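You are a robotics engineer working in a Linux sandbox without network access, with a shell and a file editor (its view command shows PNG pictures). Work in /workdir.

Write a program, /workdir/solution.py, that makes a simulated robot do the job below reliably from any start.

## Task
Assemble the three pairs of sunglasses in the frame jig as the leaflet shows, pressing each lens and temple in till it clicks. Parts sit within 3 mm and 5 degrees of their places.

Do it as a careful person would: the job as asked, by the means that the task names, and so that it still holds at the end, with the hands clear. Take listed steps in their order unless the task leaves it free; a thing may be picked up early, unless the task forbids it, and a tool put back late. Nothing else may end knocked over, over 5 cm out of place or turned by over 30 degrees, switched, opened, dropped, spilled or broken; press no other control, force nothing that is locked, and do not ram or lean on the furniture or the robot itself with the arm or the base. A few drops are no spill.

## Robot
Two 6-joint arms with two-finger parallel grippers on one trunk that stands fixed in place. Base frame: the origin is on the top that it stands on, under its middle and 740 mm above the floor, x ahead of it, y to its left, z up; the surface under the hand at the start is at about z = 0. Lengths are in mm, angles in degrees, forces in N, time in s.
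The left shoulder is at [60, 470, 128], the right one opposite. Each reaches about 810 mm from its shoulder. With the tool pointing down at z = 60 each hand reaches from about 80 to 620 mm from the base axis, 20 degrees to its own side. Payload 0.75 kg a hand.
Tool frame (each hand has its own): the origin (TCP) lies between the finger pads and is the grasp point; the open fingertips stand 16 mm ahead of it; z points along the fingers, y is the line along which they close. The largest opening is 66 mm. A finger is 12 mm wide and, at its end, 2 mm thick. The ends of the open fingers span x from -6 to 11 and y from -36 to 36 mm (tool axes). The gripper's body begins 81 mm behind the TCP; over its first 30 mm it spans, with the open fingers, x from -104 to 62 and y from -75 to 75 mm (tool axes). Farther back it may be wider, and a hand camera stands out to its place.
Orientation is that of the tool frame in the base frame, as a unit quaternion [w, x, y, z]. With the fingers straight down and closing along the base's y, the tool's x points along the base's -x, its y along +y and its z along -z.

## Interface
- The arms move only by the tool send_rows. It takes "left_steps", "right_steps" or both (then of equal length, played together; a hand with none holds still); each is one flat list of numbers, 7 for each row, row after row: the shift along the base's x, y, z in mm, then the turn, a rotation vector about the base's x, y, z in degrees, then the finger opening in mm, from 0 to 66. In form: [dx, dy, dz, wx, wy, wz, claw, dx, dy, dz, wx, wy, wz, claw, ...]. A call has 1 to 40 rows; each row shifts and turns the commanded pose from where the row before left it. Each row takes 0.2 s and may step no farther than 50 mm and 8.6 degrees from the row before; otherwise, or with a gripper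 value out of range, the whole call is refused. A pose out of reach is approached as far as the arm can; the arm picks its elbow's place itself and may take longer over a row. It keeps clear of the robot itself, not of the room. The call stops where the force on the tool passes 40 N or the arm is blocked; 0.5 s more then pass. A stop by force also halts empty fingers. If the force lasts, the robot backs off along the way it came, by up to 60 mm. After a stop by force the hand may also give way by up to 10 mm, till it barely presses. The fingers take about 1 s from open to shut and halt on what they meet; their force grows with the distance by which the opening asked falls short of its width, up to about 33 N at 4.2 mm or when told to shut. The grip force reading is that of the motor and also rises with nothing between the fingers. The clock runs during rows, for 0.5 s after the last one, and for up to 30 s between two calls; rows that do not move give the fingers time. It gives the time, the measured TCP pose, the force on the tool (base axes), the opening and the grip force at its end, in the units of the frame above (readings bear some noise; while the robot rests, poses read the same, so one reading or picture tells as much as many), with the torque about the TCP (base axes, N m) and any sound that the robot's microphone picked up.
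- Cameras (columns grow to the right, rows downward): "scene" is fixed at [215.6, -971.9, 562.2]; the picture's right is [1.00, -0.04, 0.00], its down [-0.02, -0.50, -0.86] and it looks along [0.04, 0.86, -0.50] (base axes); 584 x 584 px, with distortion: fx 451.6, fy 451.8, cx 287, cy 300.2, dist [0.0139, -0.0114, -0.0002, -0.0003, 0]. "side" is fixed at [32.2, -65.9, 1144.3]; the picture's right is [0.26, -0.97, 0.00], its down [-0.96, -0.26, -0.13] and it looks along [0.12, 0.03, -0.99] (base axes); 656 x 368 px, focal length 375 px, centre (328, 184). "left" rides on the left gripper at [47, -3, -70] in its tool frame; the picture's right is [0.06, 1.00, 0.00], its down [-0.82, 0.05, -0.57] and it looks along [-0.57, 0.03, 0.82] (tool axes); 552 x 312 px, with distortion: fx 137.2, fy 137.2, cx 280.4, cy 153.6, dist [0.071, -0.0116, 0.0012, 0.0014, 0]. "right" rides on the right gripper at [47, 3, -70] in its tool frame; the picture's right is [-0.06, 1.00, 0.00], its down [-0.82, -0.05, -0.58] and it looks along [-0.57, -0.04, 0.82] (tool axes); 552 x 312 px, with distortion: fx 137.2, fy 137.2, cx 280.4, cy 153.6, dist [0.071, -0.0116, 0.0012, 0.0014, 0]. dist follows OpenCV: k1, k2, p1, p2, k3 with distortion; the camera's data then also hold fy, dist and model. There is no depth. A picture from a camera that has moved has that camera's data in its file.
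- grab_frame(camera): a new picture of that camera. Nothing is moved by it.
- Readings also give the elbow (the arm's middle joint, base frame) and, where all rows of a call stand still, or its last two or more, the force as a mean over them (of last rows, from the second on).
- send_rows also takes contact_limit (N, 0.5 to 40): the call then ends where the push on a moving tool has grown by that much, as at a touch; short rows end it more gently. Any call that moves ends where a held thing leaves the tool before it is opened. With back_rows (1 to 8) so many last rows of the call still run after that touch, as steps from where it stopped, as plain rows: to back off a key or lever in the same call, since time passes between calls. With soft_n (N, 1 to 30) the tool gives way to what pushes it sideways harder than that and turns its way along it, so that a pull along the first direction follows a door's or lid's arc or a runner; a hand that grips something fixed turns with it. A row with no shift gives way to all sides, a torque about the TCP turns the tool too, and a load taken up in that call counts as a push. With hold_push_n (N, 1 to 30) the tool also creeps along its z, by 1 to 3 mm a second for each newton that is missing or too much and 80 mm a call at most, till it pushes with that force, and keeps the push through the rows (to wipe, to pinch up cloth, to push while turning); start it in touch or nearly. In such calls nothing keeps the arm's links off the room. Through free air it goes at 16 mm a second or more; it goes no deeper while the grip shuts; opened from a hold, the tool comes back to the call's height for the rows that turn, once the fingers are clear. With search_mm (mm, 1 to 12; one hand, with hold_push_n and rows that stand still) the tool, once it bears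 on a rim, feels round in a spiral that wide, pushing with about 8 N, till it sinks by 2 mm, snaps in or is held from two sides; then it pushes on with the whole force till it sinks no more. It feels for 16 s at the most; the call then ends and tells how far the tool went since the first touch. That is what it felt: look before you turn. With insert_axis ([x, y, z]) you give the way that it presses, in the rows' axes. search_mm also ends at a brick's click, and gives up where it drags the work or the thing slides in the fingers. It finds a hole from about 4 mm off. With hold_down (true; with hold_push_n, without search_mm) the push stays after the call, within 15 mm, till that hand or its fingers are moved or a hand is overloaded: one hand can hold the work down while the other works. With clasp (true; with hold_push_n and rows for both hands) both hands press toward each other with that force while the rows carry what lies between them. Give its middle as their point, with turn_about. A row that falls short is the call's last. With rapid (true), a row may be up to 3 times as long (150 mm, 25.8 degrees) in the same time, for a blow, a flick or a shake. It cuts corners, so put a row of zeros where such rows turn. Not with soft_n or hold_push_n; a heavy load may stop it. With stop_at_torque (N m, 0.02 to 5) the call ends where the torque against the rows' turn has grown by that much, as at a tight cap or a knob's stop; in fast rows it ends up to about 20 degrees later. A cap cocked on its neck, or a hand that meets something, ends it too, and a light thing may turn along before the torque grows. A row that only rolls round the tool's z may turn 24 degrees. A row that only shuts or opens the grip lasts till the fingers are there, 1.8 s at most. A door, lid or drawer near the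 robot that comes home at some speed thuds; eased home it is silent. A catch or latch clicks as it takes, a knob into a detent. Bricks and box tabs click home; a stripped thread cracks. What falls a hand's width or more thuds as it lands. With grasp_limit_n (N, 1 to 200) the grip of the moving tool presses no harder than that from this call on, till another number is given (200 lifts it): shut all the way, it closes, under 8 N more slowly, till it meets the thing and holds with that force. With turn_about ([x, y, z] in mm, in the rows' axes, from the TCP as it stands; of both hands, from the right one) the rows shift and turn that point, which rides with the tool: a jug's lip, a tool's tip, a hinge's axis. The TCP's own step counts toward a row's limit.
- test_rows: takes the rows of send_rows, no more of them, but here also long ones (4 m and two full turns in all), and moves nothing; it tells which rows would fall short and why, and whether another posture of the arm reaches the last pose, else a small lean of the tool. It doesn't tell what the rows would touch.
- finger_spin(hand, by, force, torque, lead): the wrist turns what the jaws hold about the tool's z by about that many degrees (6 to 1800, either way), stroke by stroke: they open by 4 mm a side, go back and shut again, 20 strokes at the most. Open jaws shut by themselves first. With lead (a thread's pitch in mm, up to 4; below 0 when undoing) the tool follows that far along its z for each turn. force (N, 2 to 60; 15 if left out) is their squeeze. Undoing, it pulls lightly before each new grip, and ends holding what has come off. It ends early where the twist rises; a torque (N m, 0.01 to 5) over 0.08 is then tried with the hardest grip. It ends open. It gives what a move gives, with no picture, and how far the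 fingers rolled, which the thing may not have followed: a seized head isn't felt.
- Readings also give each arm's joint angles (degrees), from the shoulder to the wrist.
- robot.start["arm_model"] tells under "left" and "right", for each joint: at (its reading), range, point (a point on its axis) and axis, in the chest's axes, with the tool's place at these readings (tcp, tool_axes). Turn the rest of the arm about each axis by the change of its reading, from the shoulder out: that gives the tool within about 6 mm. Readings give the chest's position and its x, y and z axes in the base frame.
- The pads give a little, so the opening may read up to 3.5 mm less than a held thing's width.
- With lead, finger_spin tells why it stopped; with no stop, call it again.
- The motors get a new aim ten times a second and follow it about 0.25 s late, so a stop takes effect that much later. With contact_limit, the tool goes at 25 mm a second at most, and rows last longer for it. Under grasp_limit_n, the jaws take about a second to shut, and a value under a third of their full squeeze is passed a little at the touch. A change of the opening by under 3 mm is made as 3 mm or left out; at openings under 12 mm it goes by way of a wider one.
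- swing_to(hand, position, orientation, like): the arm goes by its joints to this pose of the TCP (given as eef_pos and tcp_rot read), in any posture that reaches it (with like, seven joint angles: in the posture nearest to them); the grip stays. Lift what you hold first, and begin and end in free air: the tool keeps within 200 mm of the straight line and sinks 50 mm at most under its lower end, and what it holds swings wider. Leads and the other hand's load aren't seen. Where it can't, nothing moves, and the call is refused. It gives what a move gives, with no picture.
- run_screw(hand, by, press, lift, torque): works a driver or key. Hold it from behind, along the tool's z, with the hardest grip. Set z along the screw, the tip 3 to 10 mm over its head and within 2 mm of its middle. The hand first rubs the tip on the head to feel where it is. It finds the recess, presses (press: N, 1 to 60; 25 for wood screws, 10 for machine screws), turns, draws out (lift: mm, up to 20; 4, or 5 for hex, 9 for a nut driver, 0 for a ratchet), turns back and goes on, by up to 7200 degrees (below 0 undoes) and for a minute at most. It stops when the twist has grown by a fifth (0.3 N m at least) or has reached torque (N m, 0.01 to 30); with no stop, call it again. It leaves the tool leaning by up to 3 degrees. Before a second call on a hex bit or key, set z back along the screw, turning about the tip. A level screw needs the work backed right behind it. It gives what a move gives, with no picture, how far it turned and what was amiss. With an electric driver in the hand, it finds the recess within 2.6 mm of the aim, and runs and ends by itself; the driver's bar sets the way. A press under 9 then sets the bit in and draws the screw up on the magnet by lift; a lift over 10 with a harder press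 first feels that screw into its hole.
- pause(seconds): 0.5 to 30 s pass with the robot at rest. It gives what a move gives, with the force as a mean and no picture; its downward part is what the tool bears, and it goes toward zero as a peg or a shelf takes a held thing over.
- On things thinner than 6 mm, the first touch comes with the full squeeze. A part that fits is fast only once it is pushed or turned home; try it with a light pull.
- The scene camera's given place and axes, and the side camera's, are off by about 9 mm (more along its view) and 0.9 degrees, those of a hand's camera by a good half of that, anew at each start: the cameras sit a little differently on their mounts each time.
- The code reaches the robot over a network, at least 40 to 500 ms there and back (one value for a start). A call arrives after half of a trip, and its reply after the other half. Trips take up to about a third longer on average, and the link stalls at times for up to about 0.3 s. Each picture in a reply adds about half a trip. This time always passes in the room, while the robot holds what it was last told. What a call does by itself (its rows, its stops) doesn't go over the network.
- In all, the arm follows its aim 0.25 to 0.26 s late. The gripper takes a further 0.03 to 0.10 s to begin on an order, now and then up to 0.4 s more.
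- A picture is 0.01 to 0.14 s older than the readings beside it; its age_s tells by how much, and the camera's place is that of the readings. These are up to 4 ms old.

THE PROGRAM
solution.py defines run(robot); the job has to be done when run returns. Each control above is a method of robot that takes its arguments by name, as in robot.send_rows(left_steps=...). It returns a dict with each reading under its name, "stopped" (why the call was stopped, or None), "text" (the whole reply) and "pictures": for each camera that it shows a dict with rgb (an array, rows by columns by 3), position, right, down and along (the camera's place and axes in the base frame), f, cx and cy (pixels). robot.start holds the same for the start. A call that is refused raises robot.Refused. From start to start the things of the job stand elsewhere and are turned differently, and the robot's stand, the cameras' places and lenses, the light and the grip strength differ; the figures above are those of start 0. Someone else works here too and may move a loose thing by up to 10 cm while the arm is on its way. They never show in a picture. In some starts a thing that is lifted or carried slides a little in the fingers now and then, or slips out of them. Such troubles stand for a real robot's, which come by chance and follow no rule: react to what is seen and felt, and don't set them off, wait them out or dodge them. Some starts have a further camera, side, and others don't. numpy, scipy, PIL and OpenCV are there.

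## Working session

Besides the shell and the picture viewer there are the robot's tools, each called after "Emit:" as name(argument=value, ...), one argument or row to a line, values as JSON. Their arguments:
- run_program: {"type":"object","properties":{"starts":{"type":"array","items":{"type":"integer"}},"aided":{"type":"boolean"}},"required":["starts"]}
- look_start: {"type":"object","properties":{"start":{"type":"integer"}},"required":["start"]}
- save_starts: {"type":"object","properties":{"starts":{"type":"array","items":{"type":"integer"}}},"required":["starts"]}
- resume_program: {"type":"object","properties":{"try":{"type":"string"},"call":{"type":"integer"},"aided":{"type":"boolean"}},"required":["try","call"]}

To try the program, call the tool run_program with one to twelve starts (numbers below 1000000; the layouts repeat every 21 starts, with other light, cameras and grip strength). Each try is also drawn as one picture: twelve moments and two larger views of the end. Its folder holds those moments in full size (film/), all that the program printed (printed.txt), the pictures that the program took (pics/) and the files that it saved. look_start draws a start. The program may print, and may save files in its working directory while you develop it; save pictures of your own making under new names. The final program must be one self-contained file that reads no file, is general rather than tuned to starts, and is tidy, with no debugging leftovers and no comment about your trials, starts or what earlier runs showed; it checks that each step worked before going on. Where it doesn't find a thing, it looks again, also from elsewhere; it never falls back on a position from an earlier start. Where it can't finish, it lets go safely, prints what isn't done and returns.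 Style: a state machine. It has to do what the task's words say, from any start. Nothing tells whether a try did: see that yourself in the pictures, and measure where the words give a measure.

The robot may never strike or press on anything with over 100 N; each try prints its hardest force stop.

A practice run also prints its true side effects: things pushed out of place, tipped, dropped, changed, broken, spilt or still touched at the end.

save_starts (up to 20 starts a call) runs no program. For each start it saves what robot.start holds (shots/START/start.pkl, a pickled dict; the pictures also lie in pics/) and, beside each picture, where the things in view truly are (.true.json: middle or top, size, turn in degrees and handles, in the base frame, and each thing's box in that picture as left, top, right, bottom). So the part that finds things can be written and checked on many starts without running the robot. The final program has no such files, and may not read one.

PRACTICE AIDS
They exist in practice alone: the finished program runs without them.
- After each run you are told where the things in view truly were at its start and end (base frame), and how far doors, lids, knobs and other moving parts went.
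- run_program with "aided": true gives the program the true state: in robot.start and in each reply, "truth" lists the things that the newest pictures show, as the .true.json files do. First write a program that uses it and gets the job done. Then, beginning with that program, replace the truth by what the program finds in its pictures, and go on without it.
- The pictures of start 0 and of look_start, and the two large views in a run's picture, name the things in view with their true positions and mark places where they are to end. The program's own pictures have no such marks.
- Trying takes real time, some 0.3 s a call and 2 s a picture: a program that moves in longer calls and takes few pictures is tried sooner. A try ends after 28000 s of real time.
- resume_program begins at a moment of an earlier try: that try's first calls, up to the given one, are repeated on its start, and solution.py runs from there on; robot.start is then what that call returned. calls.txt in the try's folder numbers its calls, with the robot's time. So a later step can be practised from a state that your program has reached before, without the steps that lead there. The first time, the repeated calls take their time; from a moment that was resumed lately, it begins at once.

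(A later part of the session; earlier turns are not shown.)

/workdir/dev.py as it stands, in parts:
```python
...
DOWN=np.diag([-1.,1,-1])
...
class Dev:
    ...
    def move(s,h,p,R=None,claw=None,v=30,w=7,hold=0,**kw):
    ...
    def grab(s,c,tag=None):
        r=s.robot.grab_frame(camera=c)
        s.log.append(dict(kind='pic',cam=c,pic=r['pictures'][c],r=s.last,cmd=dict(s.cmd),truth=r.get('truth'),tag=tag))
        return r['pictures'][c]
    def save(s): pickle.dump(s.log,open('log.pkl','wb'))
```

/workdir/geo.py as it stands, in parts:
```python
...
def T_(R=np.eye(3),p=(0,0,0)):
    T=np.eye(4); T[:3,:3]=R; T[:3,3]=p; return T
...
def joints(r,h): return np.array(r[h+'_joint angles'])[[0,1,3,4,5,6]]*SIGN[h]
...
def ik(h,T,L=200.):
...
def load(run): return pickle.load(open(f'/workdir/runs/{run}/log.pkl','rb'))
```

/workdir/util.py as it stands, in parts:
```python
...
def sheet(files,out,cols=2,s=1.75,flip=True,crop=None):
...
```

View /workdir/v/a.png

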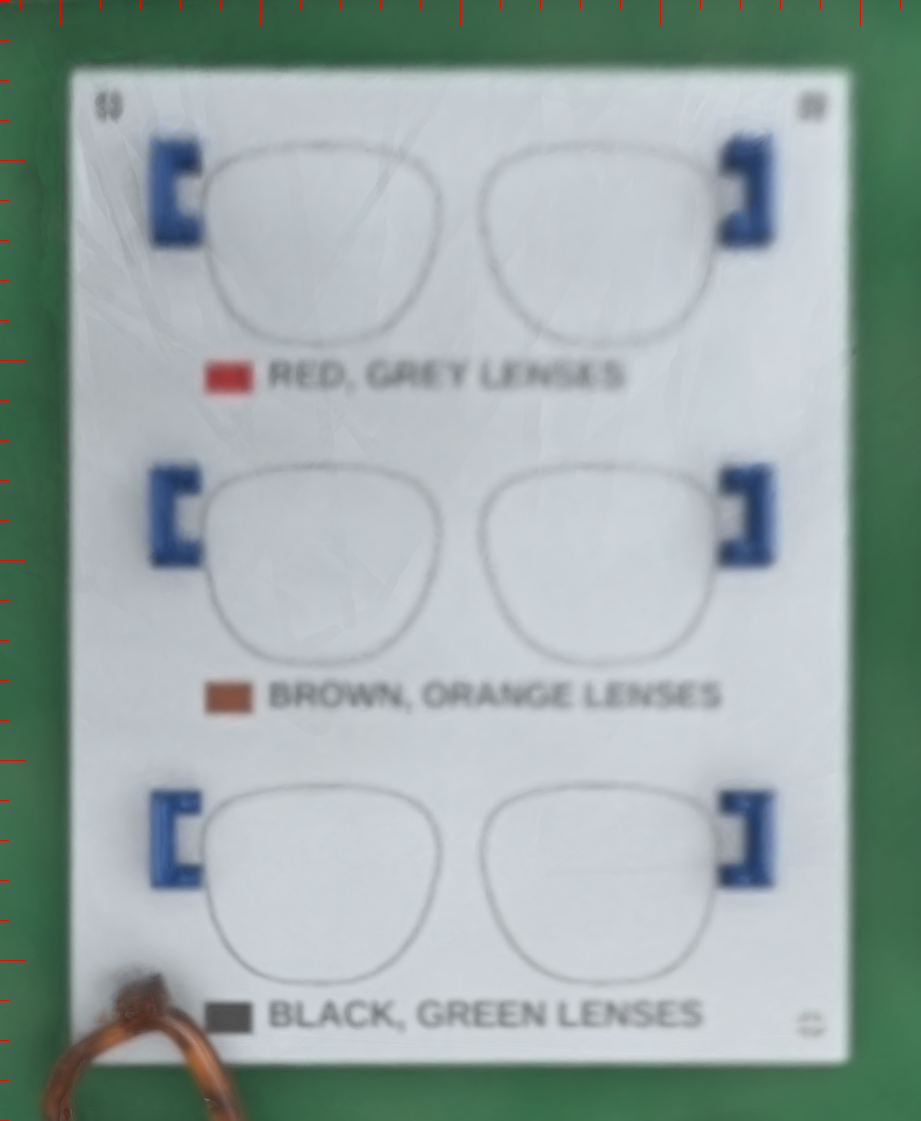

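```bash
cd /workdir; cat > solution.py << 'EOF'
import sys; sys.path.insert(0,'/workdir')
from dev import *
def run(robot):
    d=Dev(robot); h='right'
    for k in('left','right'):
        d.move(k,d.cmd[k][0]*[1,1,0]+[0,0,260],DOWN)
    d.move('left',[300,400,250]); d.move('right',[300,-400,250])
    p=np.array([300,-70,90.])
    d.move(h,p)
    for i in range(8):
        d.last=robot.pause(seconds=0.5 if i<5 else 3); d.log.append(dict(kind='move',h=h,cmd=d.cmd[h],r=d.last,kw={'pause':1}))
    for a in range(3):
        for s in [1.5]*10+[-1.5]*16+[1.5]*6:
            p[a]+=s; d.move(h,p)
    for a in (rx,ry,rz):
        R=DOWN
        for s in [.4]*5+[-.4]*10+[.4]*5:
            R=a(s)@R; d.move(h,p,R)
    for c in (66,50,36,20,10,0):
        d.move(h,p,claw=c,hold=6); d.grab(h)
    d.save()
EOF
```

```text
(no output)
```

Emit:
run_program(
  starts=[5,20],
)

```text
start 5: the program ran to its end; ended at 178 s after 181 calls; force stops 0; side effects: none; picture: runs/006_start5/film.png
truly, at the start (base frame, mm): black sunglass front middle [331.0, 372.0, 19.0], turned 114.0 degrees; brown sunglass front middle [182.0, 87.0, 13.0], turned -161.0 degrees; red sunglass front middle [235.0, 339.0, 21.0], turned 125.0 degrees; green left-hand lens middle [427.0, -148.0, 25.0], turned -90.0 degrees; green right-hand lens middle [427.0, -221.0, 25.0], turned -90.0 degrees; orange left-hand lens middle [275.0, -148.0, 25.0], turned -90.0 degrees; orange right-hand lens middle [275.0, -222.0, 25.0], turned -90.0 degrees; grey left-hand lens middle [351.0, -148.0, 25.0], turned -90.0 degrees; grey right-hand lens middle [351.0, -221.0, 25.0], turned -90.0 degrees; black left-hand plug-in temple middle [568.0, -267.0, 4.0], turned -78.0 degrees; black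 right-hand plug-in temple middle [268.0, -391.0, 3.0], turned 67.0 degrees; brown left-hand plug-in temple middle [195.0, -121.0, 4.0], turned -38.0 degrees; brown right-hand plug-in temple middle [477.0, -401.0, 3.0], turned -112.0 degrees; red left-hand plug-in temple middle [105.0, -278.0, 4.0], turned -89.0 degrees; red right-hand plug-in temple middle [278.0, -445.0, 5.0], turned 122.0 degrees; temple holder middle [375.0, -322.0, 17.0], turned -90.0 degrees
truly, at the end (base frame, mm): black sunglass front middle [331.0, 372.0, 19.0], turned 114.0 degrees; brown sunglass front middle [182.0, 87.0, 13.0], turned -161.0 degrees; red sunglass front middle [235.0, 339.0, 21.0], turned 125.0 degrees; green left-hand lens middle [427.0, -148.0, 25.0], turned -90.0 degrees; green right-hand lens middle [427.0, -221.0, 25.0], turned -90.0 degrees; orange left-hand lens middle [275.0, -148.0, 25.0], turned -90.0 degrees; orange right-hand lens middle [275.0, -222.0, 25.0], turned -90.0 degrees; grey left-hand lens middle [351.0, -148.0, 25.0], turned -90.0 degrees; grey right-hand lens middle [351.0, -221.0, 25.0], turned -90.0 degrees; black left-hand plug-in temple middle [568.0, -267.0, 4.0], turned -78.0 degrees; black right-hand plug-in temple middle [268.0, -391.0, 3.0], turned 67.0 degrees; brown left-hand plug-in temple middle [195.0, -121.0, 4.0], turned -38.0 degrees; brown right-hand plug-in temple middle [477.0, -401.0, 3.0], turned -112.0 degrees; red left-hand plug-in temple middle [105.0, -278.0, 4.0], turned -89.0 degrees; red right-hand plug-in temple middle [278.0, -445.0, 5.0], turned 122.0 degrees; lens rest middle [352.0, -185.0, 12.0], turned -90.0 degrees

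start 20: the program ran to its end; ended at 160 s after 181 calls; force stops 0; side effects: none; picture: runs/006_start20/film.png
truly, at the start (base frame, mm): black sunglass front middle [189.0, 75.0, 13.0], turned 143.0 degrees; brown sunglass front middle [422.0, 171.0, 11.0], turned -8.0 degrees; red sunglass front middle [460.0, 357.0, 12.0], turned 151.0 degrees; green left-hand lens middle [420.0, -149.0, 25.0], turned -93.0 degrees; green right-hand lens middle [417.0, -223.0, 25.0], turned -93.0 degrees; orange left-hand lens middle [268.0, -142.0, 25.0], turned -93.0 degrees; orange right-hand lens middle [265.0, -216.0, 25.0], turned -93.0 degrees; grey left-hand lens middle [344.0, -146.0, 25.0], turned -93.0 degrees; grey right-hand lens middle [341.0, -219.0, 25.0], turned -93.0 degrees; black left-hand plug-in temple middle [436.0, -405.0, 4.0], turned 68.0 degrees; black right-hand plug-in temple middle [247.0, -297.0, 8.0], turned 134.0 degrees; brown left-hand plug-in temple middle [484.0, -70.0, 4.0], turned 144.0 degrees; brown right-hand plug-in temple middle [553.0, -285.0, 3.0], turned 156.0 degrees; red left-hand plug-in temple middle [271.0, -334.0, 4.0], turned -31.0 degrees; red right-hand plug-in temple middle [198.0, -208.0, 3.0], turned -44.0 degrees; cotton mop middle [415.0, 490.0, 9.0], turned -90.0 degrees
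truly, at the end (base frame, mm): black sunglass front middle [189.0, 75.0, 13.0], turned 143.0 degrees; brown sunglass front middle [422.0, 171.0, 11.0], turned -8.0 degrees; red sunglass front middle [460.0, 357.0, 12.0], turned 151.0 degrees; green left-hand lens middle [420.0, -149.0, 25.0], turned -93.0 degrees; green right-hand lens middle [417.0, -223.0, 25.0], turned -93.0 degrees; orange left-hand lens middle [268.0, -142.0, 25.0], turned -93.0 degrees; orange right-hand lens middle [265.0, -216.0, 25.0], turned -93.0 degrees; grey left-hand lens middle [344.0, -146.0, 25.0], turned -93.0 degrees; grey right-hand lens middle [341.0, -219.0, 25.0], turned -93.0 degrees; black left-hand plug-in temple middle [436.0, -405.0, 4.0], turned 68.0 degrees; black right-hand plug-in temple middle [247.0, -297.0, 8.0], turned 134.0 degrees; brown left-hand plug-in temple middle [484.0, -70.0, 4.0], turned 144.0 degrees; brown right-hand plug-in temple middle [553.0, -285.0, 3.0], turned 156.0 degrees; red left-hand plug-in temple middle [271.0, -334.0, 4.0], turned -31.0 degrees; red right-hand plug-in temple middle [198.0, -208.0, 3.0], turned -44.0 degrees; lens rest middle [343.0, -183.0, 12.0], turned -93.0 degrees
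```

```bash
cd /workdir; cat >> util.py << 'EOF'
def plot(series,out,W=900,H=170,cols=2):
    """series: list of (title,[arrays])"""
    ims=[]
    C=[(200,0,0),(0,0,220),(0,150,0),(0,150,200),(150,0,150),(0,0,0)]
    for title,ys in series:
        im=np.full((H,W,3),255,np.uint8)
        ys=[y if isinstance(y,tuple) else (np.arange(len(y)),y) for y in ys]
        lo=min(np.nanmin(y) for x,y in ys); hi=max(np.nanmax(y) for x,y in ys)+1e-9
        xl=min(np.min(x) for x,y in ys); xh=max(np.max(x) for x,y in ys)+1e-9
        f=lambda y:(H-8-(np.asarray(y)-lo)/(hi-lo)*(H-26))
        if lo<0<hi: cv2.line(im,(0,int(f(0))),(W,int(f(0))),(200,200,200),1)
        for k,(x,y) in enumerate(ys):
            P=np.c_[50+(np.asarray(x)-xl)/(xh-xl)*(W-60),f(y)]; P=P[np.isfinite(P).all(1)].astype(np.int32)
            cv2.polylines(im,[P],False,C[k%6],1,cv2.LINE_AA)
            for q in P: cv2.circle(im,tuple(q),1,C[k%6],-1)
        cv2.putText(im,f'{title}  x {xl:.1f}..{xh:.1f}',(60,13),0,0.45,(0,0,0),1); cv2.putText(im,f'{hi:.2f}',(0,22),0,0.4,(0,0,0),1); cv2.putText(im,f'{lo:.2f}',(0,H-6),0,0.4,(0,0,0),1)
        cv2.rectangle(im,(0,0),(W-1,H-1),(150,150,150)); ims.append(im)
    while len(ims)%cols: ims.append(ims[0]*0+255)
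    cv2.imwrite(out,np.vstack([np.hstack(ims[j:j+cols]) for j in range(0,len(ims),cols)]))
EOF
python3 -c "
from geo import *
from util import plot
np.set_printoptions(precision=2,suppress=True,linewidth=200)
A={}
for run in('006_start5','006_start20'):
    L=[e for e in load(run) if e['kind']=='move' and e['h']=='right'][2:]
    h='right'
    Q=np.array([joints(e['r'],h) for e in L]); C=np.array([ik(h,T_(e['cmd'][1],e['cmd'][0])) for e in L])
    P=np.array([e['r'][h+'_eef_pos'] for e in L]); PC=np.array([e['cmd'][0] for e in L]); Fo=np.array([e['r'][h+'_force'] for e in L])
    print(np.c_[[e['r']['t'] for e in L[:9]],P[:9]])
    A[run]=[('q%d'%(j+1),[C[:,j],Q[:,j]]) for j in range(6)]+[('xyz'[j],[PC[:,j],P[:,j]]) for j in range(3)]+[('F',list(Fo.T))]
plot([x for p in zip(*A.values()) for x in p],'v/a.png',H=150)
"
```

```text
[[ 10.2 296.2 -74.7  88.4]
 [ 11.3 296.9 -73.7  87.9]
 [ 12.5 297.  -73.4  88.1]
 [ 13.7 296.8 -72.9  88.2]
 [ 14.8 296.9 -72.7  88.2]
 [ 16.  297.  -72.5  88.3]
 [ 19.6 297.3 -72.3  88.3]
 [ 23.3 297.3 -72.   88.2]
 [ 26.9 297.4 -71.8  88.1]]
[[  8.1 298.6 -76.5  87.8]
 [  9.2 299.  -75.2  87.8]
 [ 10.2 299.  -75.   87.9]
 [ 11.3 299.1 -74.8  88. ]
 [ 12.4 299.  -74.7  87.9]
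 [ 13.5 299.1 -74.5  88. ]
 [ 17.  299.2 -73.8  87.9]
 [ 20.6 299.2 -73.5  87.8]
 [ 24.2 299.2 -73.3  87.6]]
```

View /workdir/v/a.png

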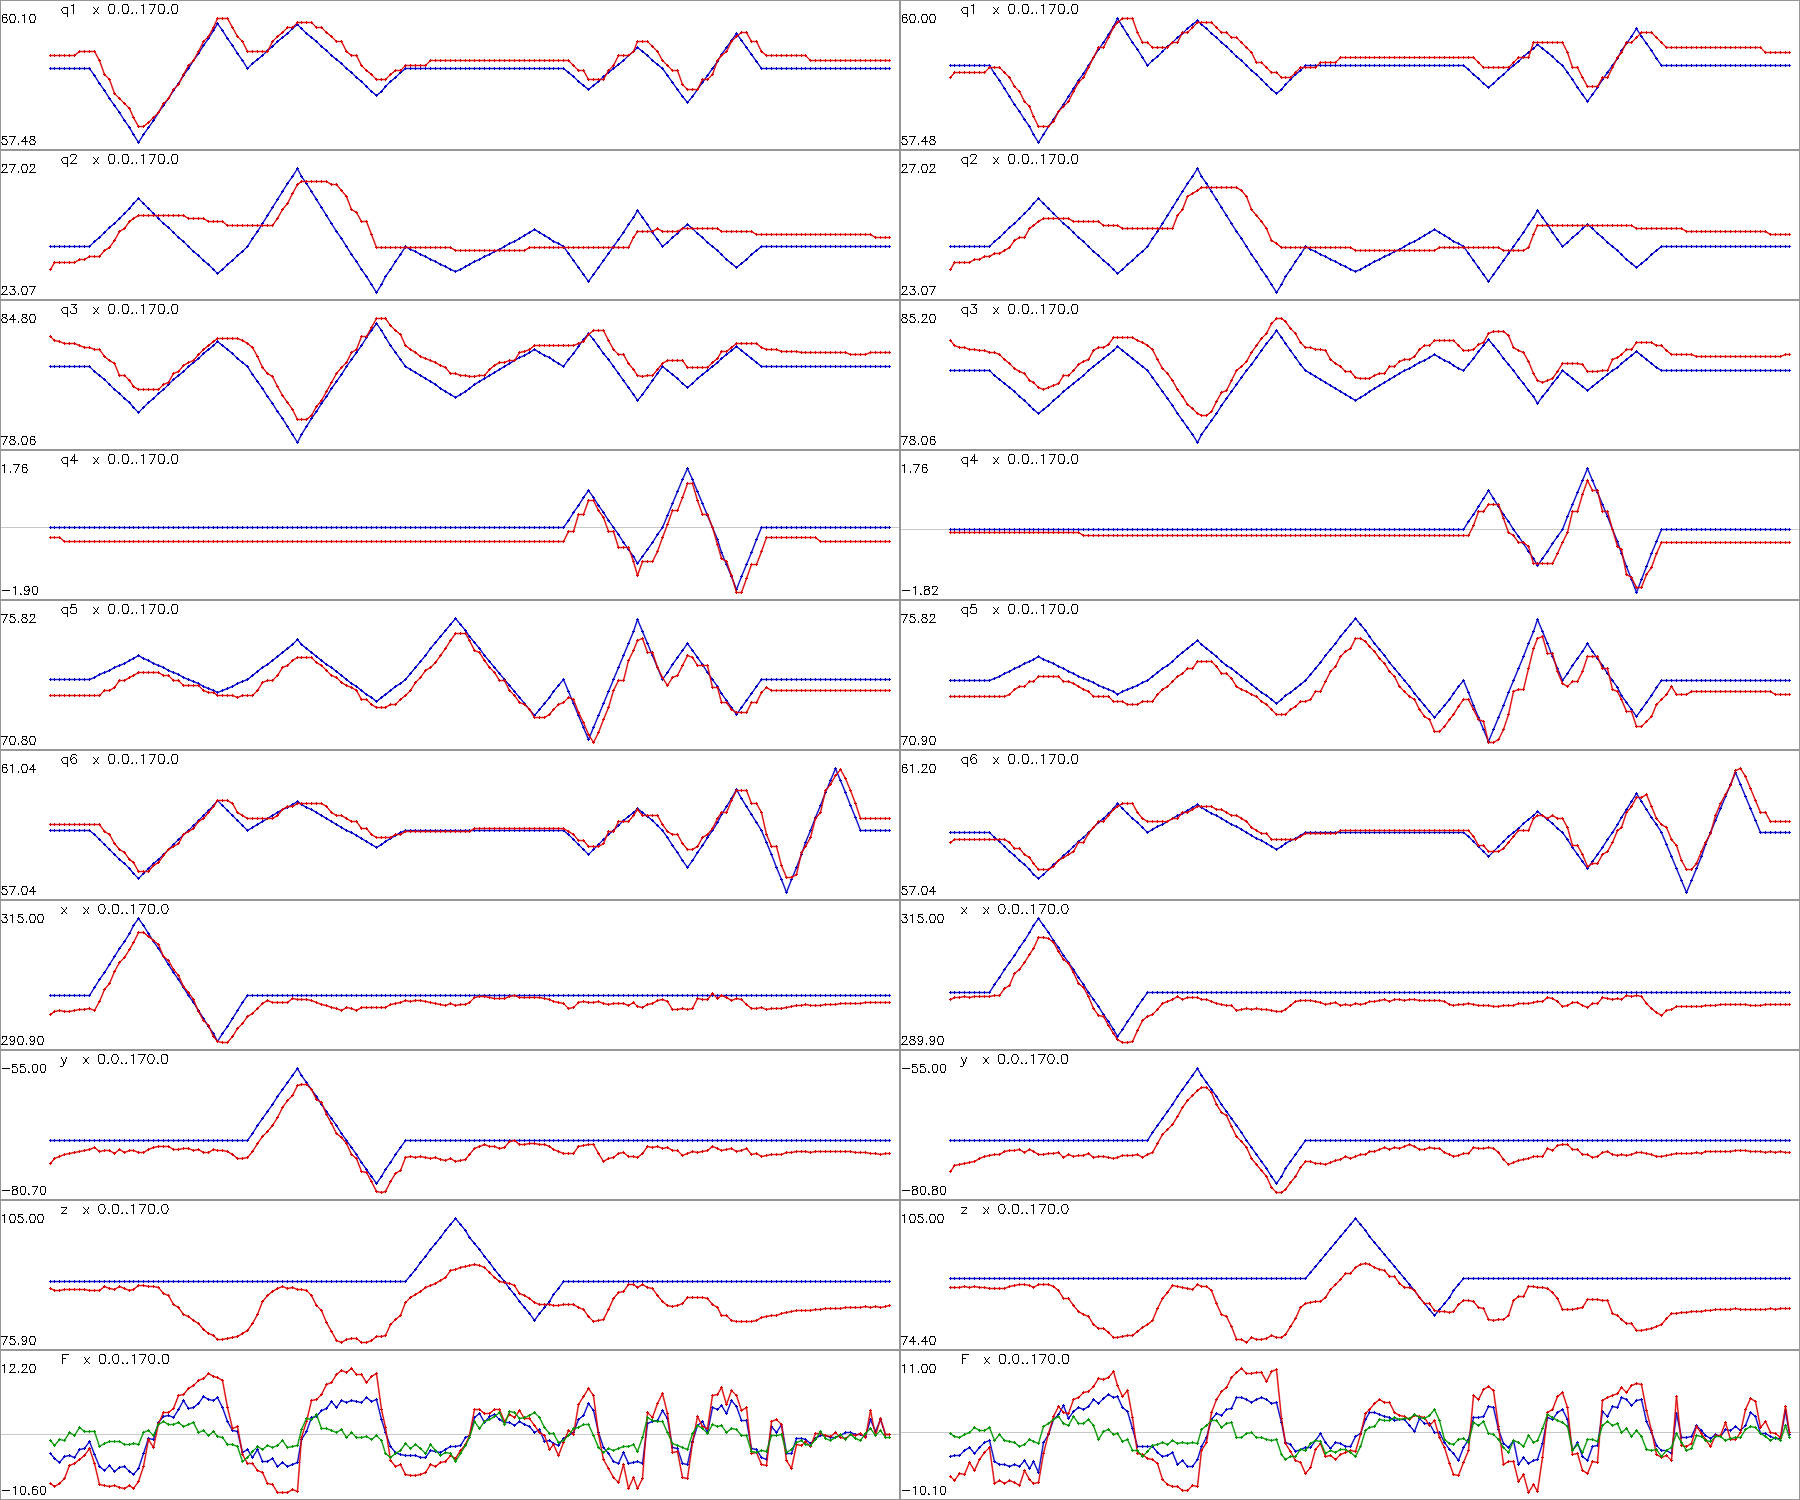

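```bash
cd /workdir
python3 -c "
from geo import *
from util import sheet
ims=[]
for run in('006_start5','006_start20'):
    L=[e for e in load(run) if e['kind']=='pic']
    print([e['r']['right_grip_width'] for e in L])
    for k in (0,2,5):
        im=(255*(L[k]['pic']['rgb'][...,::-1]/255.)**0.55).astype(np.uint8); ims.append(im)
sheet([ims[i] for i in (0,3,1,4,2,5)],'v/a.png',flip=False)
"
```

```text
[66.0, 50.2, 36.0, 20.1, 9.9, 0.0]
[66.1, 50.1, 36.1, 19.9, 10.1, 0.0]
```

View /workdir/v/a.png

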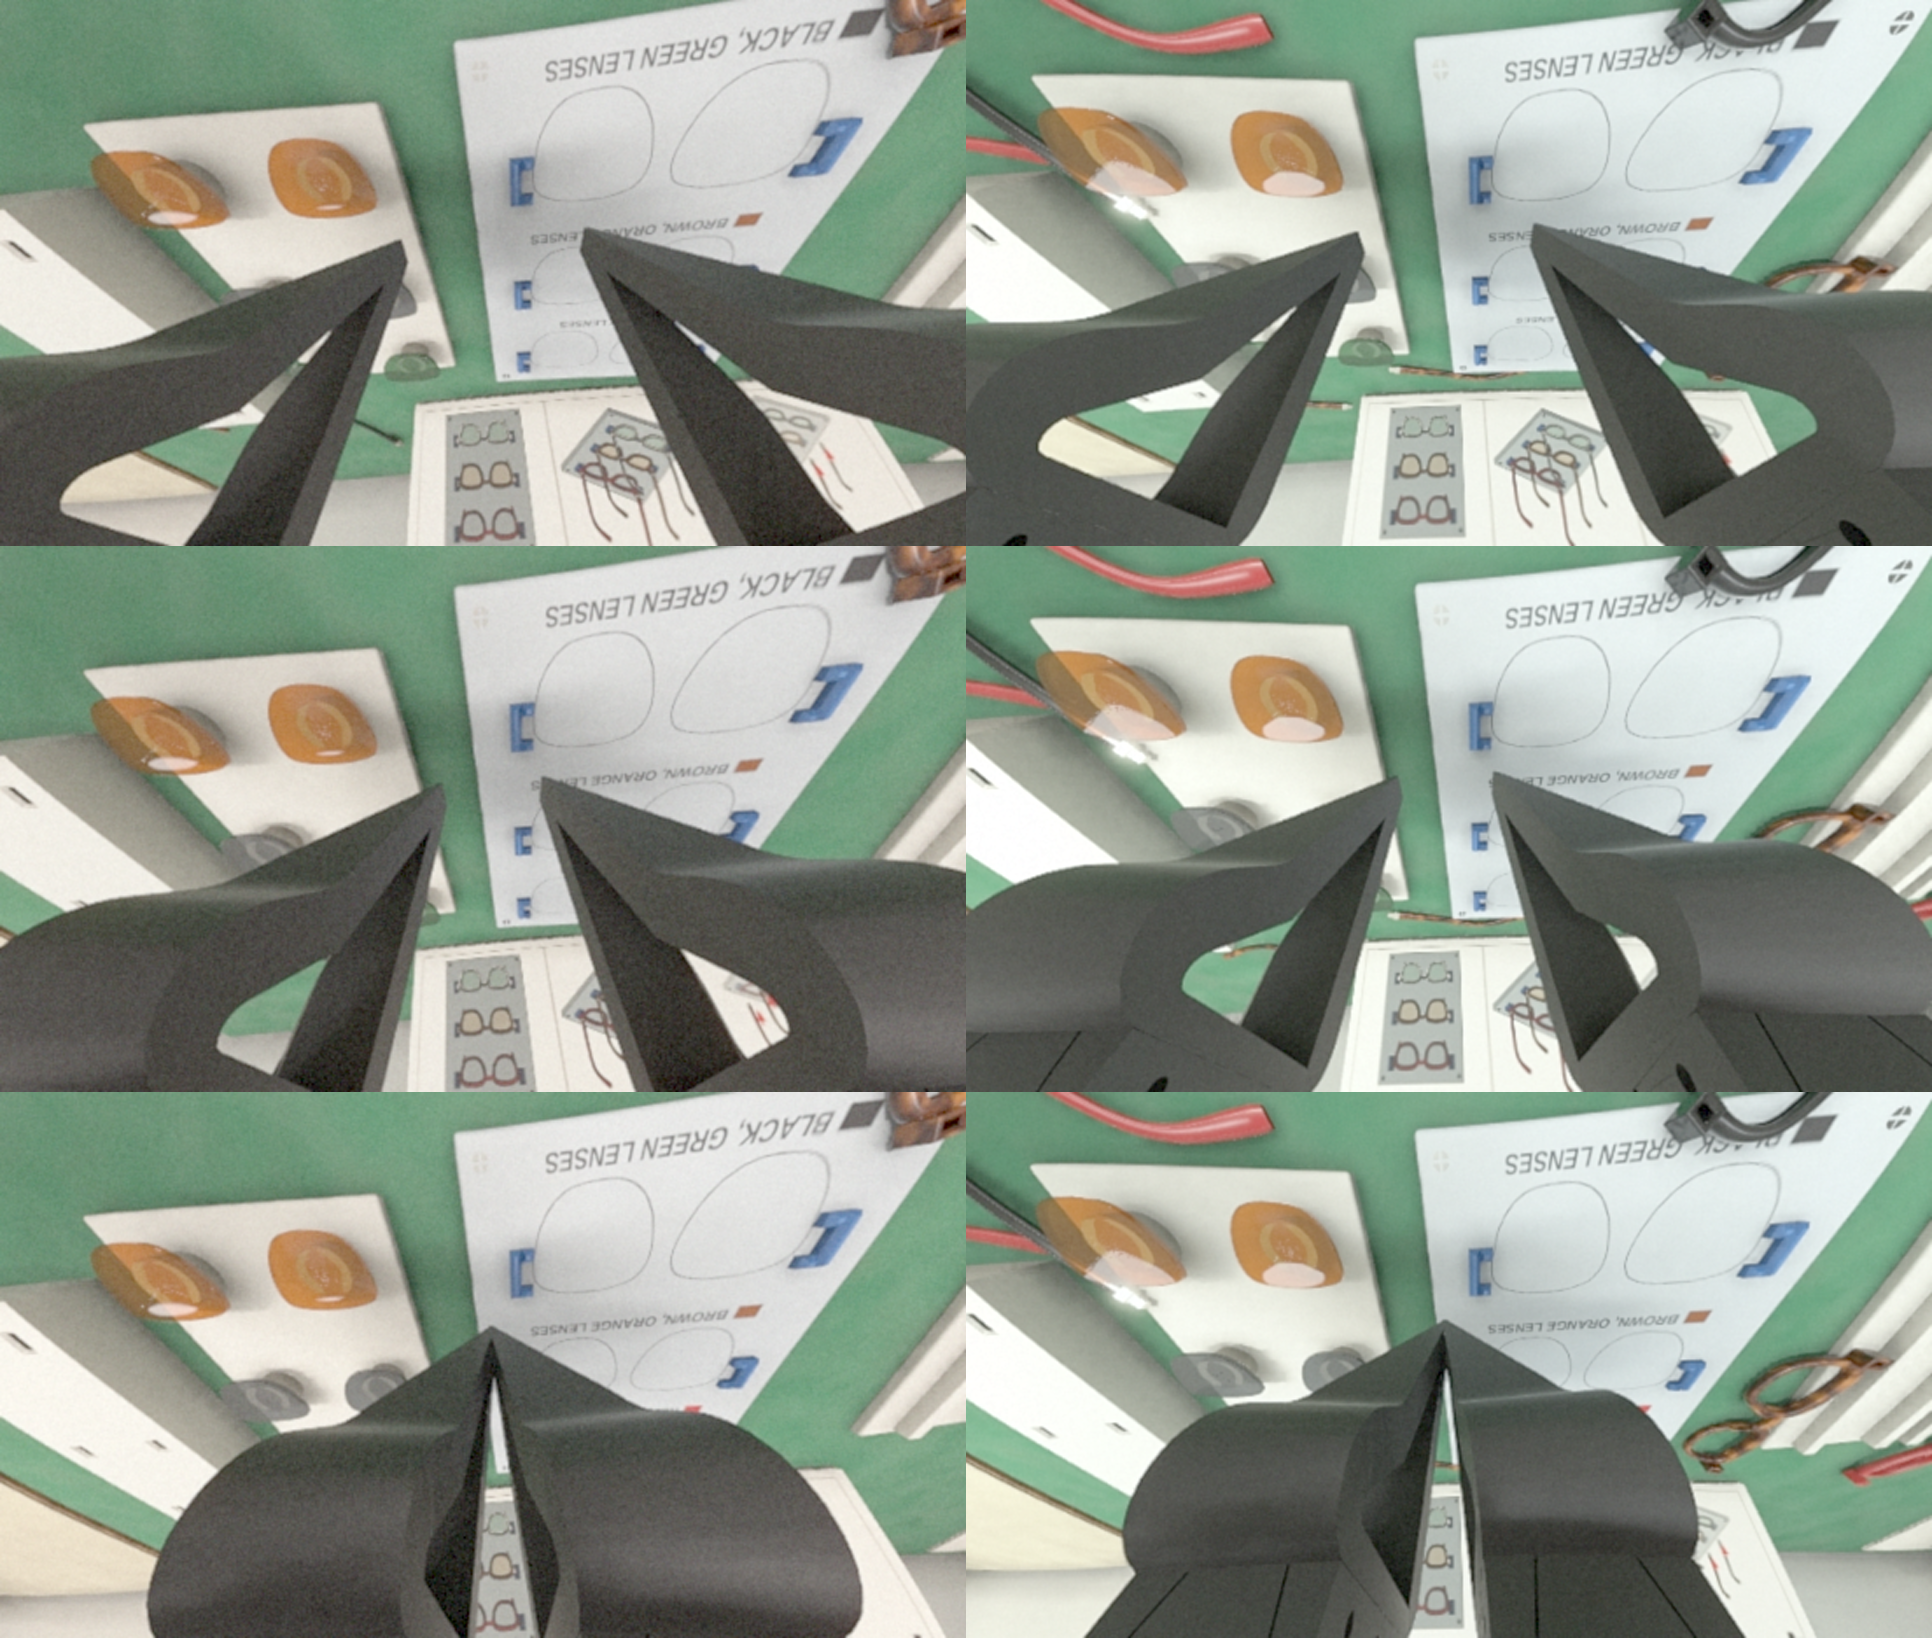

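```bash
mkdir -p /workdir/src && cd /workdir && cat > src/a_geometry.py << 'EOF'
import itertools

import cv2
import numpy as np
from scipy.optimize import least_squares
from scipy.spatial import cKDTree
from scipy.spatial.transform import Rotation


# ---------------------------------------------------------------- poses (mm, degrees)

def frame(rotation=np.eye(3), position=(0, 0, 0)):
    pose = np.eye(4)
    pose[:3, :3], pose[:3, 3] = rotation, position
    return pose


def shift(x=0.0, y=0.0, z=0.0):
    return frame(position=(x, y, z))


def turn(axis, angle):
    c, s = np.cos(np.radians(angle)), np.sin(np.radians(angle))
    j, k = (axis + 1) % 3, (axis + 2) % 3
    pose = np.eye(4)
    pose[j, j], pose[j, k], pose[k, j], pose[k, k] = c, -s, s, c
    return pose


def rx(angle):
    return turn(0, angle)


def ry(angle):
    return turn(1, angle)


def rz(angle):
    return turn(2, angle)


def inverse(pose):
    return frame(pose[:3, :3].T, -pose[:3, :3].T @ pose[:3, 3])


def carry(pose, points):
    return np.asarray(points, float) @ pose[:3, :3].T + pose[:3, 3]


def nudged(pose, step):
    """The pose shifted by step[:3] and turned by step[3:] about its own origin, in outer axes."""
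    spin = cv2.Rodrigues(np.radians(np.asarray(step[3:6], float)))[0]
    return frame(spin @ pose[:3, :3], pose[:3, 3] + step[:3])


def difference(goal, pose):
    """The step with which nudged() takes pose to goal."""
    spin = Rotation.from_matrix(goal[:3, :3] @ pose[:3, :3].T).as_rotvec(degrees=True)
    return np.r_[goal[:3, 3] - pose[:3, 3], spin]


def heading(vector):
    return np.degrees(np.arctan2(vector[1], vector[0]))


def norm(vectors):
    return np.linalg.norm(vectors, axis=-1)


def unit(vectors):
    return vectors / np.maximum(norm(vectors)[..., None], 1e-9)


def box(xs, ys, zs):
    return np.array(list(itertools.product(xs, ys, zs)), float)


def information(*spreads):
    return np.diag(1 / np.square(np.array(spreads, float)))


# ---------------------------------------------------------------- arm kinematics

UPPER_ARM, ELBOW_OFFSET, FOREARM, HAND = 300.0, 60.0, 300.0, 199.8
JOINT_LOW = np.array([-170, -98, 14, -165, 12, -168.0])
JOINT_HIGH = np.array([170, 66, 170, 165, 121, 168.0])
DOWN = ry(180)
FLANGE = ry(90)


def links(shoulder, q):
    """Frames at the elbow, the wrist and the tool."""
    elbow = frame(position=shoulder) @ rz(q[0]) @ ry(q[1]) @ shift(ELBOW_OFFSET, 0, UPPER_ARM)
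    wrist = elbow @ ry(q[2] - 90) @ shift(FOREARM) @ rx(q[3]) @ ry(q[4]) @ rx(q[5])
    return elbow, wrist, wrist @ shift(HAND) @ FLANGE


def forward(shoulder, q):
    return links(shoulder, q)[2]


def backward(shoulder, pose):
    """Joint angles for a tool pose, elbow up and wrist bent down; None out of reach."""
    wrist = pose[:3, 3] - HAND * pose[:3, 2] - shoulder
    upper, span = np.hypot(UPPER_ARM, ELBOW_OFFSET), norm(wrist)
    if not 20 < span < upper + FOREARM:
        return None
    crank = np.degrees(np.arctan2(ELBOW_OFFSET, UPPER_ARM))
    at_shoulder = np.degrees(np.arccos((upper**2 + span**2 - FOREARM**2) / (2 * upper * span)))
    at_elbow = np.degrees(np.arccos((upper**2 + FOREARM**2 - span**2) / (2 * upper * FOREARM)))
    q1 = heading(wrist)
    q2 = heading([wrist[2], norm(wrist[:2])]) - at_shoulder - crank
    q3 = 180 - at_elbow + crank
    m = (rz(q1) @ ry(q2 + q3 - 90))[:3, :3].T @ pose[:3, :3] @ FLANGE[:3, :3].T
    q5 = np.degrees(np.arccos(np.clip(m[0, 0], -1, 1)))
    return np.array([q1, q2, q3, heading([-m[2, 0], m[1, 0]]), q5, heading([m[0, 2], m[0, 1]])])
EOF
cat > src/c_vision.py << 'EOF'
# ---------------------------------------------------------------- pictures

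class Shot:
    """A picture with its lens; pose is the camera's best known pose in the base frame."""

    def __init__(self, picture):
        self.rgb = np.asarray(picture["rgb"], np.float32)
        self.focal = np.array([picture["f"], picture.get("fy", picture["f"])])
        self.centre = np.array([picture["cx"], picture["cy"]])
        self.distortion = np.array(picture.get("dist", np.zeros(5)), float)
        u, _, v = np.linalg.svd(np.array([picture[k] for k in ("right", "down", "along")]).T)
        self.pose = frame(u @ v, picture["position"])
        self.free = np.zeros(self.rgb.shape[:2], np.uint8)
        self.free[2:-2, 2:-2] = 1

    def flat(self, points):
        """Points on the ideal picture plane at distance 1."""
        local = (points - self.pose[:3, 3]) @ self.pose[:3, :3]
        return local[..., :2] / np.maximum(local[..., 2:], 1.0)

    def bend(self, flat):
        k1, k2, p1, p2, k3 = self.distortion
        x, y = np.clip(flat[..., 0], -30, 30), np.clip(flat[..., 1], -30, 30)
        r2 = np.minimum(x * x + y * y, 5.0)
        gain = 1 + r2 * (k1 + r2 * (k2 + r2 * k3))
        bent = np.stack([x * gain + 2 * p1 * x * y + p2 * (r2 + 2 * x * x),
                         y * gain + 2 * p2 * x * y + p1 * (r2 + 2 * y * y)], -1)
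        return bent * self.focal + self.centre

    def pixels(self, points):
        return self.bend(self.flat(points))

    def sample(self, pixels, image=None):
        """Values at a two-dimensional array of pixels."""
        image = self.rgb if image is None else image
        return cv2.remap(image, pixels.astype(np.float32), None, cv2.INTER_LINEAR)

    def sees(self, pixels, mask=None):
        mask = self.free if mask is None else mask
        column = np.clip(np.rint(pixels[..., 0]), 0, mask.shape[1] - 1).astype(int)
        row = np.clip(np.rint(pixels[..., 1]), 0, mask.shape[0] - 1).astype(int)
        return mask[row, column] > 0

    def cover(self, pieces, pose, margin=0):
        """Mask of the pixels that convex pieces cover."""
        mask = np.zeros_like(self.free)
        steps = np.linspace(0, 1, 4, endpoint=False)[:, None]
        for piece in pieces:
            flat = np.clip(self.flat(carry(pose, piece)), -30, 30).astype(np.float32)
            hull = cv2.convexHull(flat)[:, 0]
            rim = hull[:, None] + steps * (np.roll(hull, -1, 0) - hull)[:, None]
            cv2.fillPoly(mask, [np.rint(self.bend(rim.reshape(-1, 2))).astype(np.int32)], 1)
        return cv2.dilate(mask, np.ones((2 * margin + 1,) * 2, np.uint8))


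def greenness(rgb):
    return rgb[..., 1] - 0.65 * rgb[..., 0] - 0.35 * rgb[..., 2]


def is_mat(rgb):
    return greenness(rgb) > 0.2 * rgb[..., 1] + 4


# ---------------------------------------------------------------- fitting models to pictures

def silhouette(shot, pieces, pose, spacing=3.0):
    """Points on the outline of a union of convex pieces, with tangents that run clockwise."""
    corners = carry(pose, np.concatenate(pieces))
    flat = (np.clip(shot.flat(corners), -4, 4) * shot.focal).astype(np.float32)
    low = flat.min(0) - 3
    canvas = np.zeros(np.ceil(2 * (flat.max(0) + 3 - low))[::-1].astype(int), np.uint8)
    starts, ends, first = [], [], 0
    for piece in pieces:
        hull = first + cv2.convexHull(flat[first:first + len(piece)], returnPoints=False)[:, 0]
        cv2.fillConvexPoly(canvas, np.rint(32 * (flat[hull] - low)).astype(np.int32), 1, shift=4)
        starts.append(hull)
        ends.append(np.roll(hull, -1))
        first += len(piece)
    starts, ends = np.concatenate(starts), np.concatenate(ends)
    marks = np.cumsum(norm(flat[ends] - flat[starts])) / spacing
    places = np.arange(0.5, marks[-1])
    edge = np.searchsorted(marks, places)
    share = ((marks[edge] - places) / np.diff(marks, prepend=0)[edge])[:, None]
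    a, b = starts[edge], ends[edge]
    along = unit(flat[b] - flat[a])
    beside = share * flat[a] + (1 - share) * flat[b] + 1.3 * along[:, ::-1] * [1, -1]
    column, row = np.rint(2 * (beside - low)).astype(int).T
    keep = (canvas[row, column] == 0) & (np.abs(flat[np.c_[a, b]]).max((1, 2)) < 3.9 * shot.focal[0])
    return (share * corners[a] + (1 - share) * corners[b])[keep], unit(corners[b] - corners[a])[keep]


def search_lines(shot, points, tangents, kind, reach, mask=None):
    """Candidate edges on short lines across an outline: their offsets (pixels) and strengths.

    Kinds: a "dark" thing on any ground, a "pale" thing on the mat, a thin printed "line".
    """
    pixels = shot.pixels(points)
    slopes = np.stack([shot.pixels(points + 0.1 * axis) - pixels for axis in np.eye(3)], -1) * 10
    along = unit(np.einsum("nij,nj->ni", slopes, tangents))
    across = along[:, ::-1] * [1, -1]
    keep = shot.sees(pixels + 2 * across, mask) & shot.sees(pixels - 2 * across, mask)
    points, pixels, slopes, along, across = (a[keep] for a in (points, pixels, slopes, along, across))
    if len(points) == 0:
        return None
    offsets = np.arange(-reach - 3, reach + 3.1, 0.5)
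    lines = pixels[:, None] + offsets[:, None] * across[:, None]
    colours = sum(shot.sample(lines + side * along[:, None]) for side in (-1, 0, 1)) / 3
    colours = cv2.GaussianBlur(colours, (7, 1), 1.0)
    level = colours[..., 1]
    if kind == "line":
        flanks = np.minimum(level[:, :-8], level[:, 8:])
        signal = (level[:, :-8] + level[:, 8:] - 2 * level[:, 4:-4]) / (flanks + 20) / 0.06
        signal = signal * (flanks > level[:, 4:-4]) * ~is_mat(colours[:, 4:-4])
    else:
        green, on_mat = greenness(colours), is_mat(colours[:, 8:])
        signal = (green[:, 5:-3] - green[:, 3:-5]) / (0.12 * np.maximum(green[:, 8:], 0) + 1.5) * on_mat
        if kind == "dark":
            signal += (level[:, 5:-3] - level[:, 3:-5]) / (0.1 * level[:, 8:] + 3) * ~on_mat
    before, middle, after = signal[:, :-2], signal[:, 1:-1], signal[:, 2:]
    peak = (middle > before) & (middle >= after) & (middle > 0.4) & shot.sees(lines[:, 5:-5], mask)
    fine = 0.25 * (after - before) / np.maximum(2 * middle - before - after, 1e-6)
    strength = np.where(peak, middle**2 / (middle**2 + 1), 0)
    return points, np.einsum("ni,nij->nj", across, slopes), offsets[5:-5] + peak * fine, strength


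class Model:
    """A rigid thing: convex pieces with an outline of some kind, and printed lines."""

    def __init__(self, pieces, kind="dark", lines=None, spacing=3.0):
        self.pieces, self.kind, self.lines, self.spacing = pieces, kind, lines, spacing

    def observe(self, shot, pose, reach, mask=None):
        """Groups of search lines, each with whether its outline may look swollen by blur."""
        outline = silhouette(shot, self.pieces, pose, self.spacing)
        groups = [(search_lines(shot, *outline, self.kind, reach, mask), 1.0)]
        if self.lines is not None:
            points, tangents = carry(pose, self.lines[0]), self.lines[1] @ pose[:3, :3].T
            groups.append((search_lines(shot, points, tangents, "line", reach, mask), 0.0))
        return [(*group, swells) for group, swells in groups if group is not None]


class Fit:
    def __init__(self, pose, score=0.0, count=0, certainty=np.zeros((6, 6))):
        self.pose, self.score, self.count, self.certainty = pose, score, count, certainty


def fit(observe, pose, prior, widths=(4, 2, 1, 0.7), centre=None):
    """Pose at which a model's outline lies on the pictures' edges, drawn towards a prior.

    observe(pose, reach) gives the groups of search lines; widths (pixels) go from coarse to fine.
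    The score is the share of the outline that found an edge.
    """
    centre = pose if centre is None else centre
    result = Fit(pose)
    for width in widths:
        groups = observe(pose, np.ceil(2.2 * width + 0.4))
        if sum(len(group[0]) for group in groups) < 8:
            return Fit(pose)
        points, slopes, offsets, strength = (np.concatenate([g[k] for g in groups]) for k in range(4))
        swelling = np.concatenate([np.tile(g[4] * row, (len(g[0]), 1))
                                   for g, row in zip(groups, np.eye(len(groups)))])
        jacobian = np.c_[slopes, np.radians(np.cross(points - pose[:3, 3], slopes)), swelling]
        pull = np.eye(jacobian.shape[1]) * 30
        pull[:6, :6] = prior
        goal = np.r_[difference(centre, pose), np.zeros(len(groups))]
        step = np.zeros(len(goal))
        for _ in range(5):
            near = strength * np.exp(-0.5 * ((offsets - (jacobian @ step)[:, None]) / width) ** 2)
            total = near.sum(1)
            target = (near * offsets).sum(1) / (total + 1e-9)
            found = total / (total + 0.15)
            weighted = jacobian.T * (found / width**2)
            normal = weighted @ jacobian
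            step = np.linalg.solve(normal + pull, weighted @ target + pull @ goal)
        pose = nudged(pose, step)
        result = Fit(pose, float(np.minimum(found / 0.8, 1).mean()), len(points), normal[:6, :6])
    return result
EOF
cat > src/b_models.py << 'EOF'
# ---------------------------------------------------------------- shapes of the things

def oval(harmonics, angles):
    """Points of a closed curve given by the Fourier terms of its radius."""
    radius = harmonics[0] + sum(c * np.cos(k * angles) + s * np.sin(k * angles)
                                for k, (c, s) in enumerate(harmonics[1:], 1))
    return np.c_[radius * np.cos(angles), radius * np.sin(angles)]


JIG_TOP, STATION_PITCH = 12.0, 80.0
PRINTED_EYE = (27.67, (0, 0.72), (-2.32, -0.37), (-1.57, 0.01), (-0.89, 0.01), (0.47, -0.12), (0.28, 0.08), (0.1, 0))
JIG_PLATE = box((-125.3, 122.7), (-97, 97), (0, JIG_TOP))


def printed_lines():
    angles = np.linspace(0, 2 * np.pi, 44, endpoint=False)
    ring, ahead = oval(PRINTED_EYE, angles), oval(PRINTED_EYE, angles + 0.01)
    points, tangents = [], []
    for station, side in itertools.product((-1, 0, 1), (-1, 1)):
        points.append(np.c_[(ring + [station * STATION_PITCH, 34.5]) * [1, side], np.full(len(ring), JIG_TOP)])
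        tangents.append(np.c_[unit(ahead - ring) * [1, side], np.zeros(len(ring))])
    return np.concatenate(points), np.concatenate(tangents)
EOF
cat > lib.py << 'EOF'
import os,glob,pickle,time
os.environ.setdefault('OMP_NUM_THREADS','1'); os.environ.setdefault('OPENBLAS_NUM_THREADS','1')
_here=os.environ.get('SRC','/workdir/src')
for _f in sorted(glob.glob(_here+'/*.py')): exec(compile(open(_f).read(),_f,'exec'))
np.set_printoptions(precision=2,suppress=True,linewidth=200)
cv2.setNumThreads(1)
def load(run): return pickle.load(open(glob.glob(f'/workdir/runs/{run}/log.pkl')[0],'rb'))
def draw(shot,items,s=3,crop=None,gamma=0.8):
    """items: (pieces,pose) or points"""
    im=cv2.resize((255*(shot.rgb[...,::-1]/255)**gamma).astype(np.uint8),None,fx=s,fy=s,interpolation=cv2.INTER_CUBIC)
    C=[(0,255,255),(255,0,255),(255,255,0),(0,128,255),(255,255,255)]; allp=[]
    for k,it in enumerate(items):
        P=silhouette(shot,it[0],it[1],2.0)[0] if isinstance(it,tuple) else np.reshape(it,(-1,3))
        uv=(shot.pixels(P)+0.5)*s-0.5; allp.append(uv)
        for u in uv:
            if np.abs(u).max()<1e4: cv2.circle(im,(int(u[0]*16),int(u[1]*16)),12,C[k%5],-1,cv2.LINE_AA,4)
    if crop:
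        c=np.median(allp[0],0) if crop[0]<0 else None; w,h=abs(crop[0])*s,crop[1]*s
        if c is None: c=(allp[0].min(0)+allp[0].max(0))/2
        im=cv2.getRectSubPix(im,(int(w),int(h)),(float(np.round(c[0])),float(np.round(c[1]))))
    return im
from util import sheet,plot
EOF
cat > t1.py << 'EOF'
from lib import *
D=pickle.load(open('views.pkl','rb'))
JIG=Model([JIG_PLATE],'pale',printed_lines(),6.0)
ims=[];E=[]
t=time.time()
for d in D:
    if not 0.88<d['c']<2: continue
    s=Shot(d['e']['pic']); s.pose=shift(0,0,12)@d['T']
    dark=cv2.morphologyEx(((s.rgb.max(2)<70)&~is_mat(s.rgb)).astype(np.uint8),cv2.MORPH_OPEN,np.ones((3,3))); s.free&=1-cv2.dilate(dark,np.ones((5,5)))
    f=fit(lambda T,r:JIG.observe(s,T,r),np.eye(4),information(5,5,5,2,2,2),(2,1,.7))
    g=fit(lambda T,r:JIG.observe(s,T,r)[1:],np.eye(4),information(5,5,5,2,2,2),(2,1,.7))
    E.append(np.r_[difference(f.pose,np.eye(4)),difference(g.pose,np.eye(4)),f.score,f.count,g.score])
    if len(E)%25==1: ims.append(draw(s,[(JIG.pieces,f.pose),carry(f.pose,JIG.lines[0])],s=2))
E=np.array(E); print(time.time()-t,len(E)); print(np.median(E,0)); print(E.std(0))
sheet(ims[:4],'v/a.png',s=0.85,flip=False)
for i in range(0,40,8):
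    d=pickle.load(open(f'shots/{i}/start.pkl','rb'))
    for h in('left','right'):
        m=d['arm_model'][h]; T=frame(np.array(m['tool_axes']).T,d[h+'_eef_pos'])
        print(h,difference(inverse(T)@Shot(d['pictures'][h]).pose,np.eye(4)),np.array(m['tcp'])+d['chest position']-d[h+'_eef_pos'])
EOF
python3 t1.py
```

```text
2.7627315521240234 118
[ -0.04   0.07   0.33   0.1    0.08   0.02   0.03  -0.02   0.     0.02  -0.     0.     0.9  271.     0.89]
[ 0.42  0.88  0.79  0.24  0.5   0.37  0.98  1.73  1.36  0.36  0.58  0.49  0.08 55.61  0.09]
left [ 48.45  -2.8  -70.06 -28.1  -26.38  83.67] [-0.2  0.1 -0.1]
right [ 46.57   1.99 -69.63 -26.9  -28.46  90.25] [ 0.   0.  -0.2]
left [ 46.73  -1.86 -70.05 -28.13 -26.4   83.67] [-0.2  0.1  0.1]
right [ 48.25   2.32 -69.53 -26.92 -28.47  90.28] [ 0.1 -0.1 -0.1]
left [ 46.23  -2.49 -69.95 -28.02 -26.44  83.63] [-0.1  0.2 -0.1]
right [ 48.56   3.13 -69.8  -26.81 -28.53  90.22] [ 0.   0.2 -0.1]
left [ 47.3   -3.92 -70.02 -27.95 -26.44  83.67] [-0.1  0.   0.3]
right [ 46.54   3.94 -69.54 -26.73 -28.52  90.24] [-0.2  0.1  0.2]
left [ 46.88  -3.38 -70.15 -28.2  -26.45  83.74] [0.2 0.  0.3]
right [ 46.89   3.63 -69.79 -26.99 -28.54  90.32] [ 0.2 -0.1  0.1]
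```

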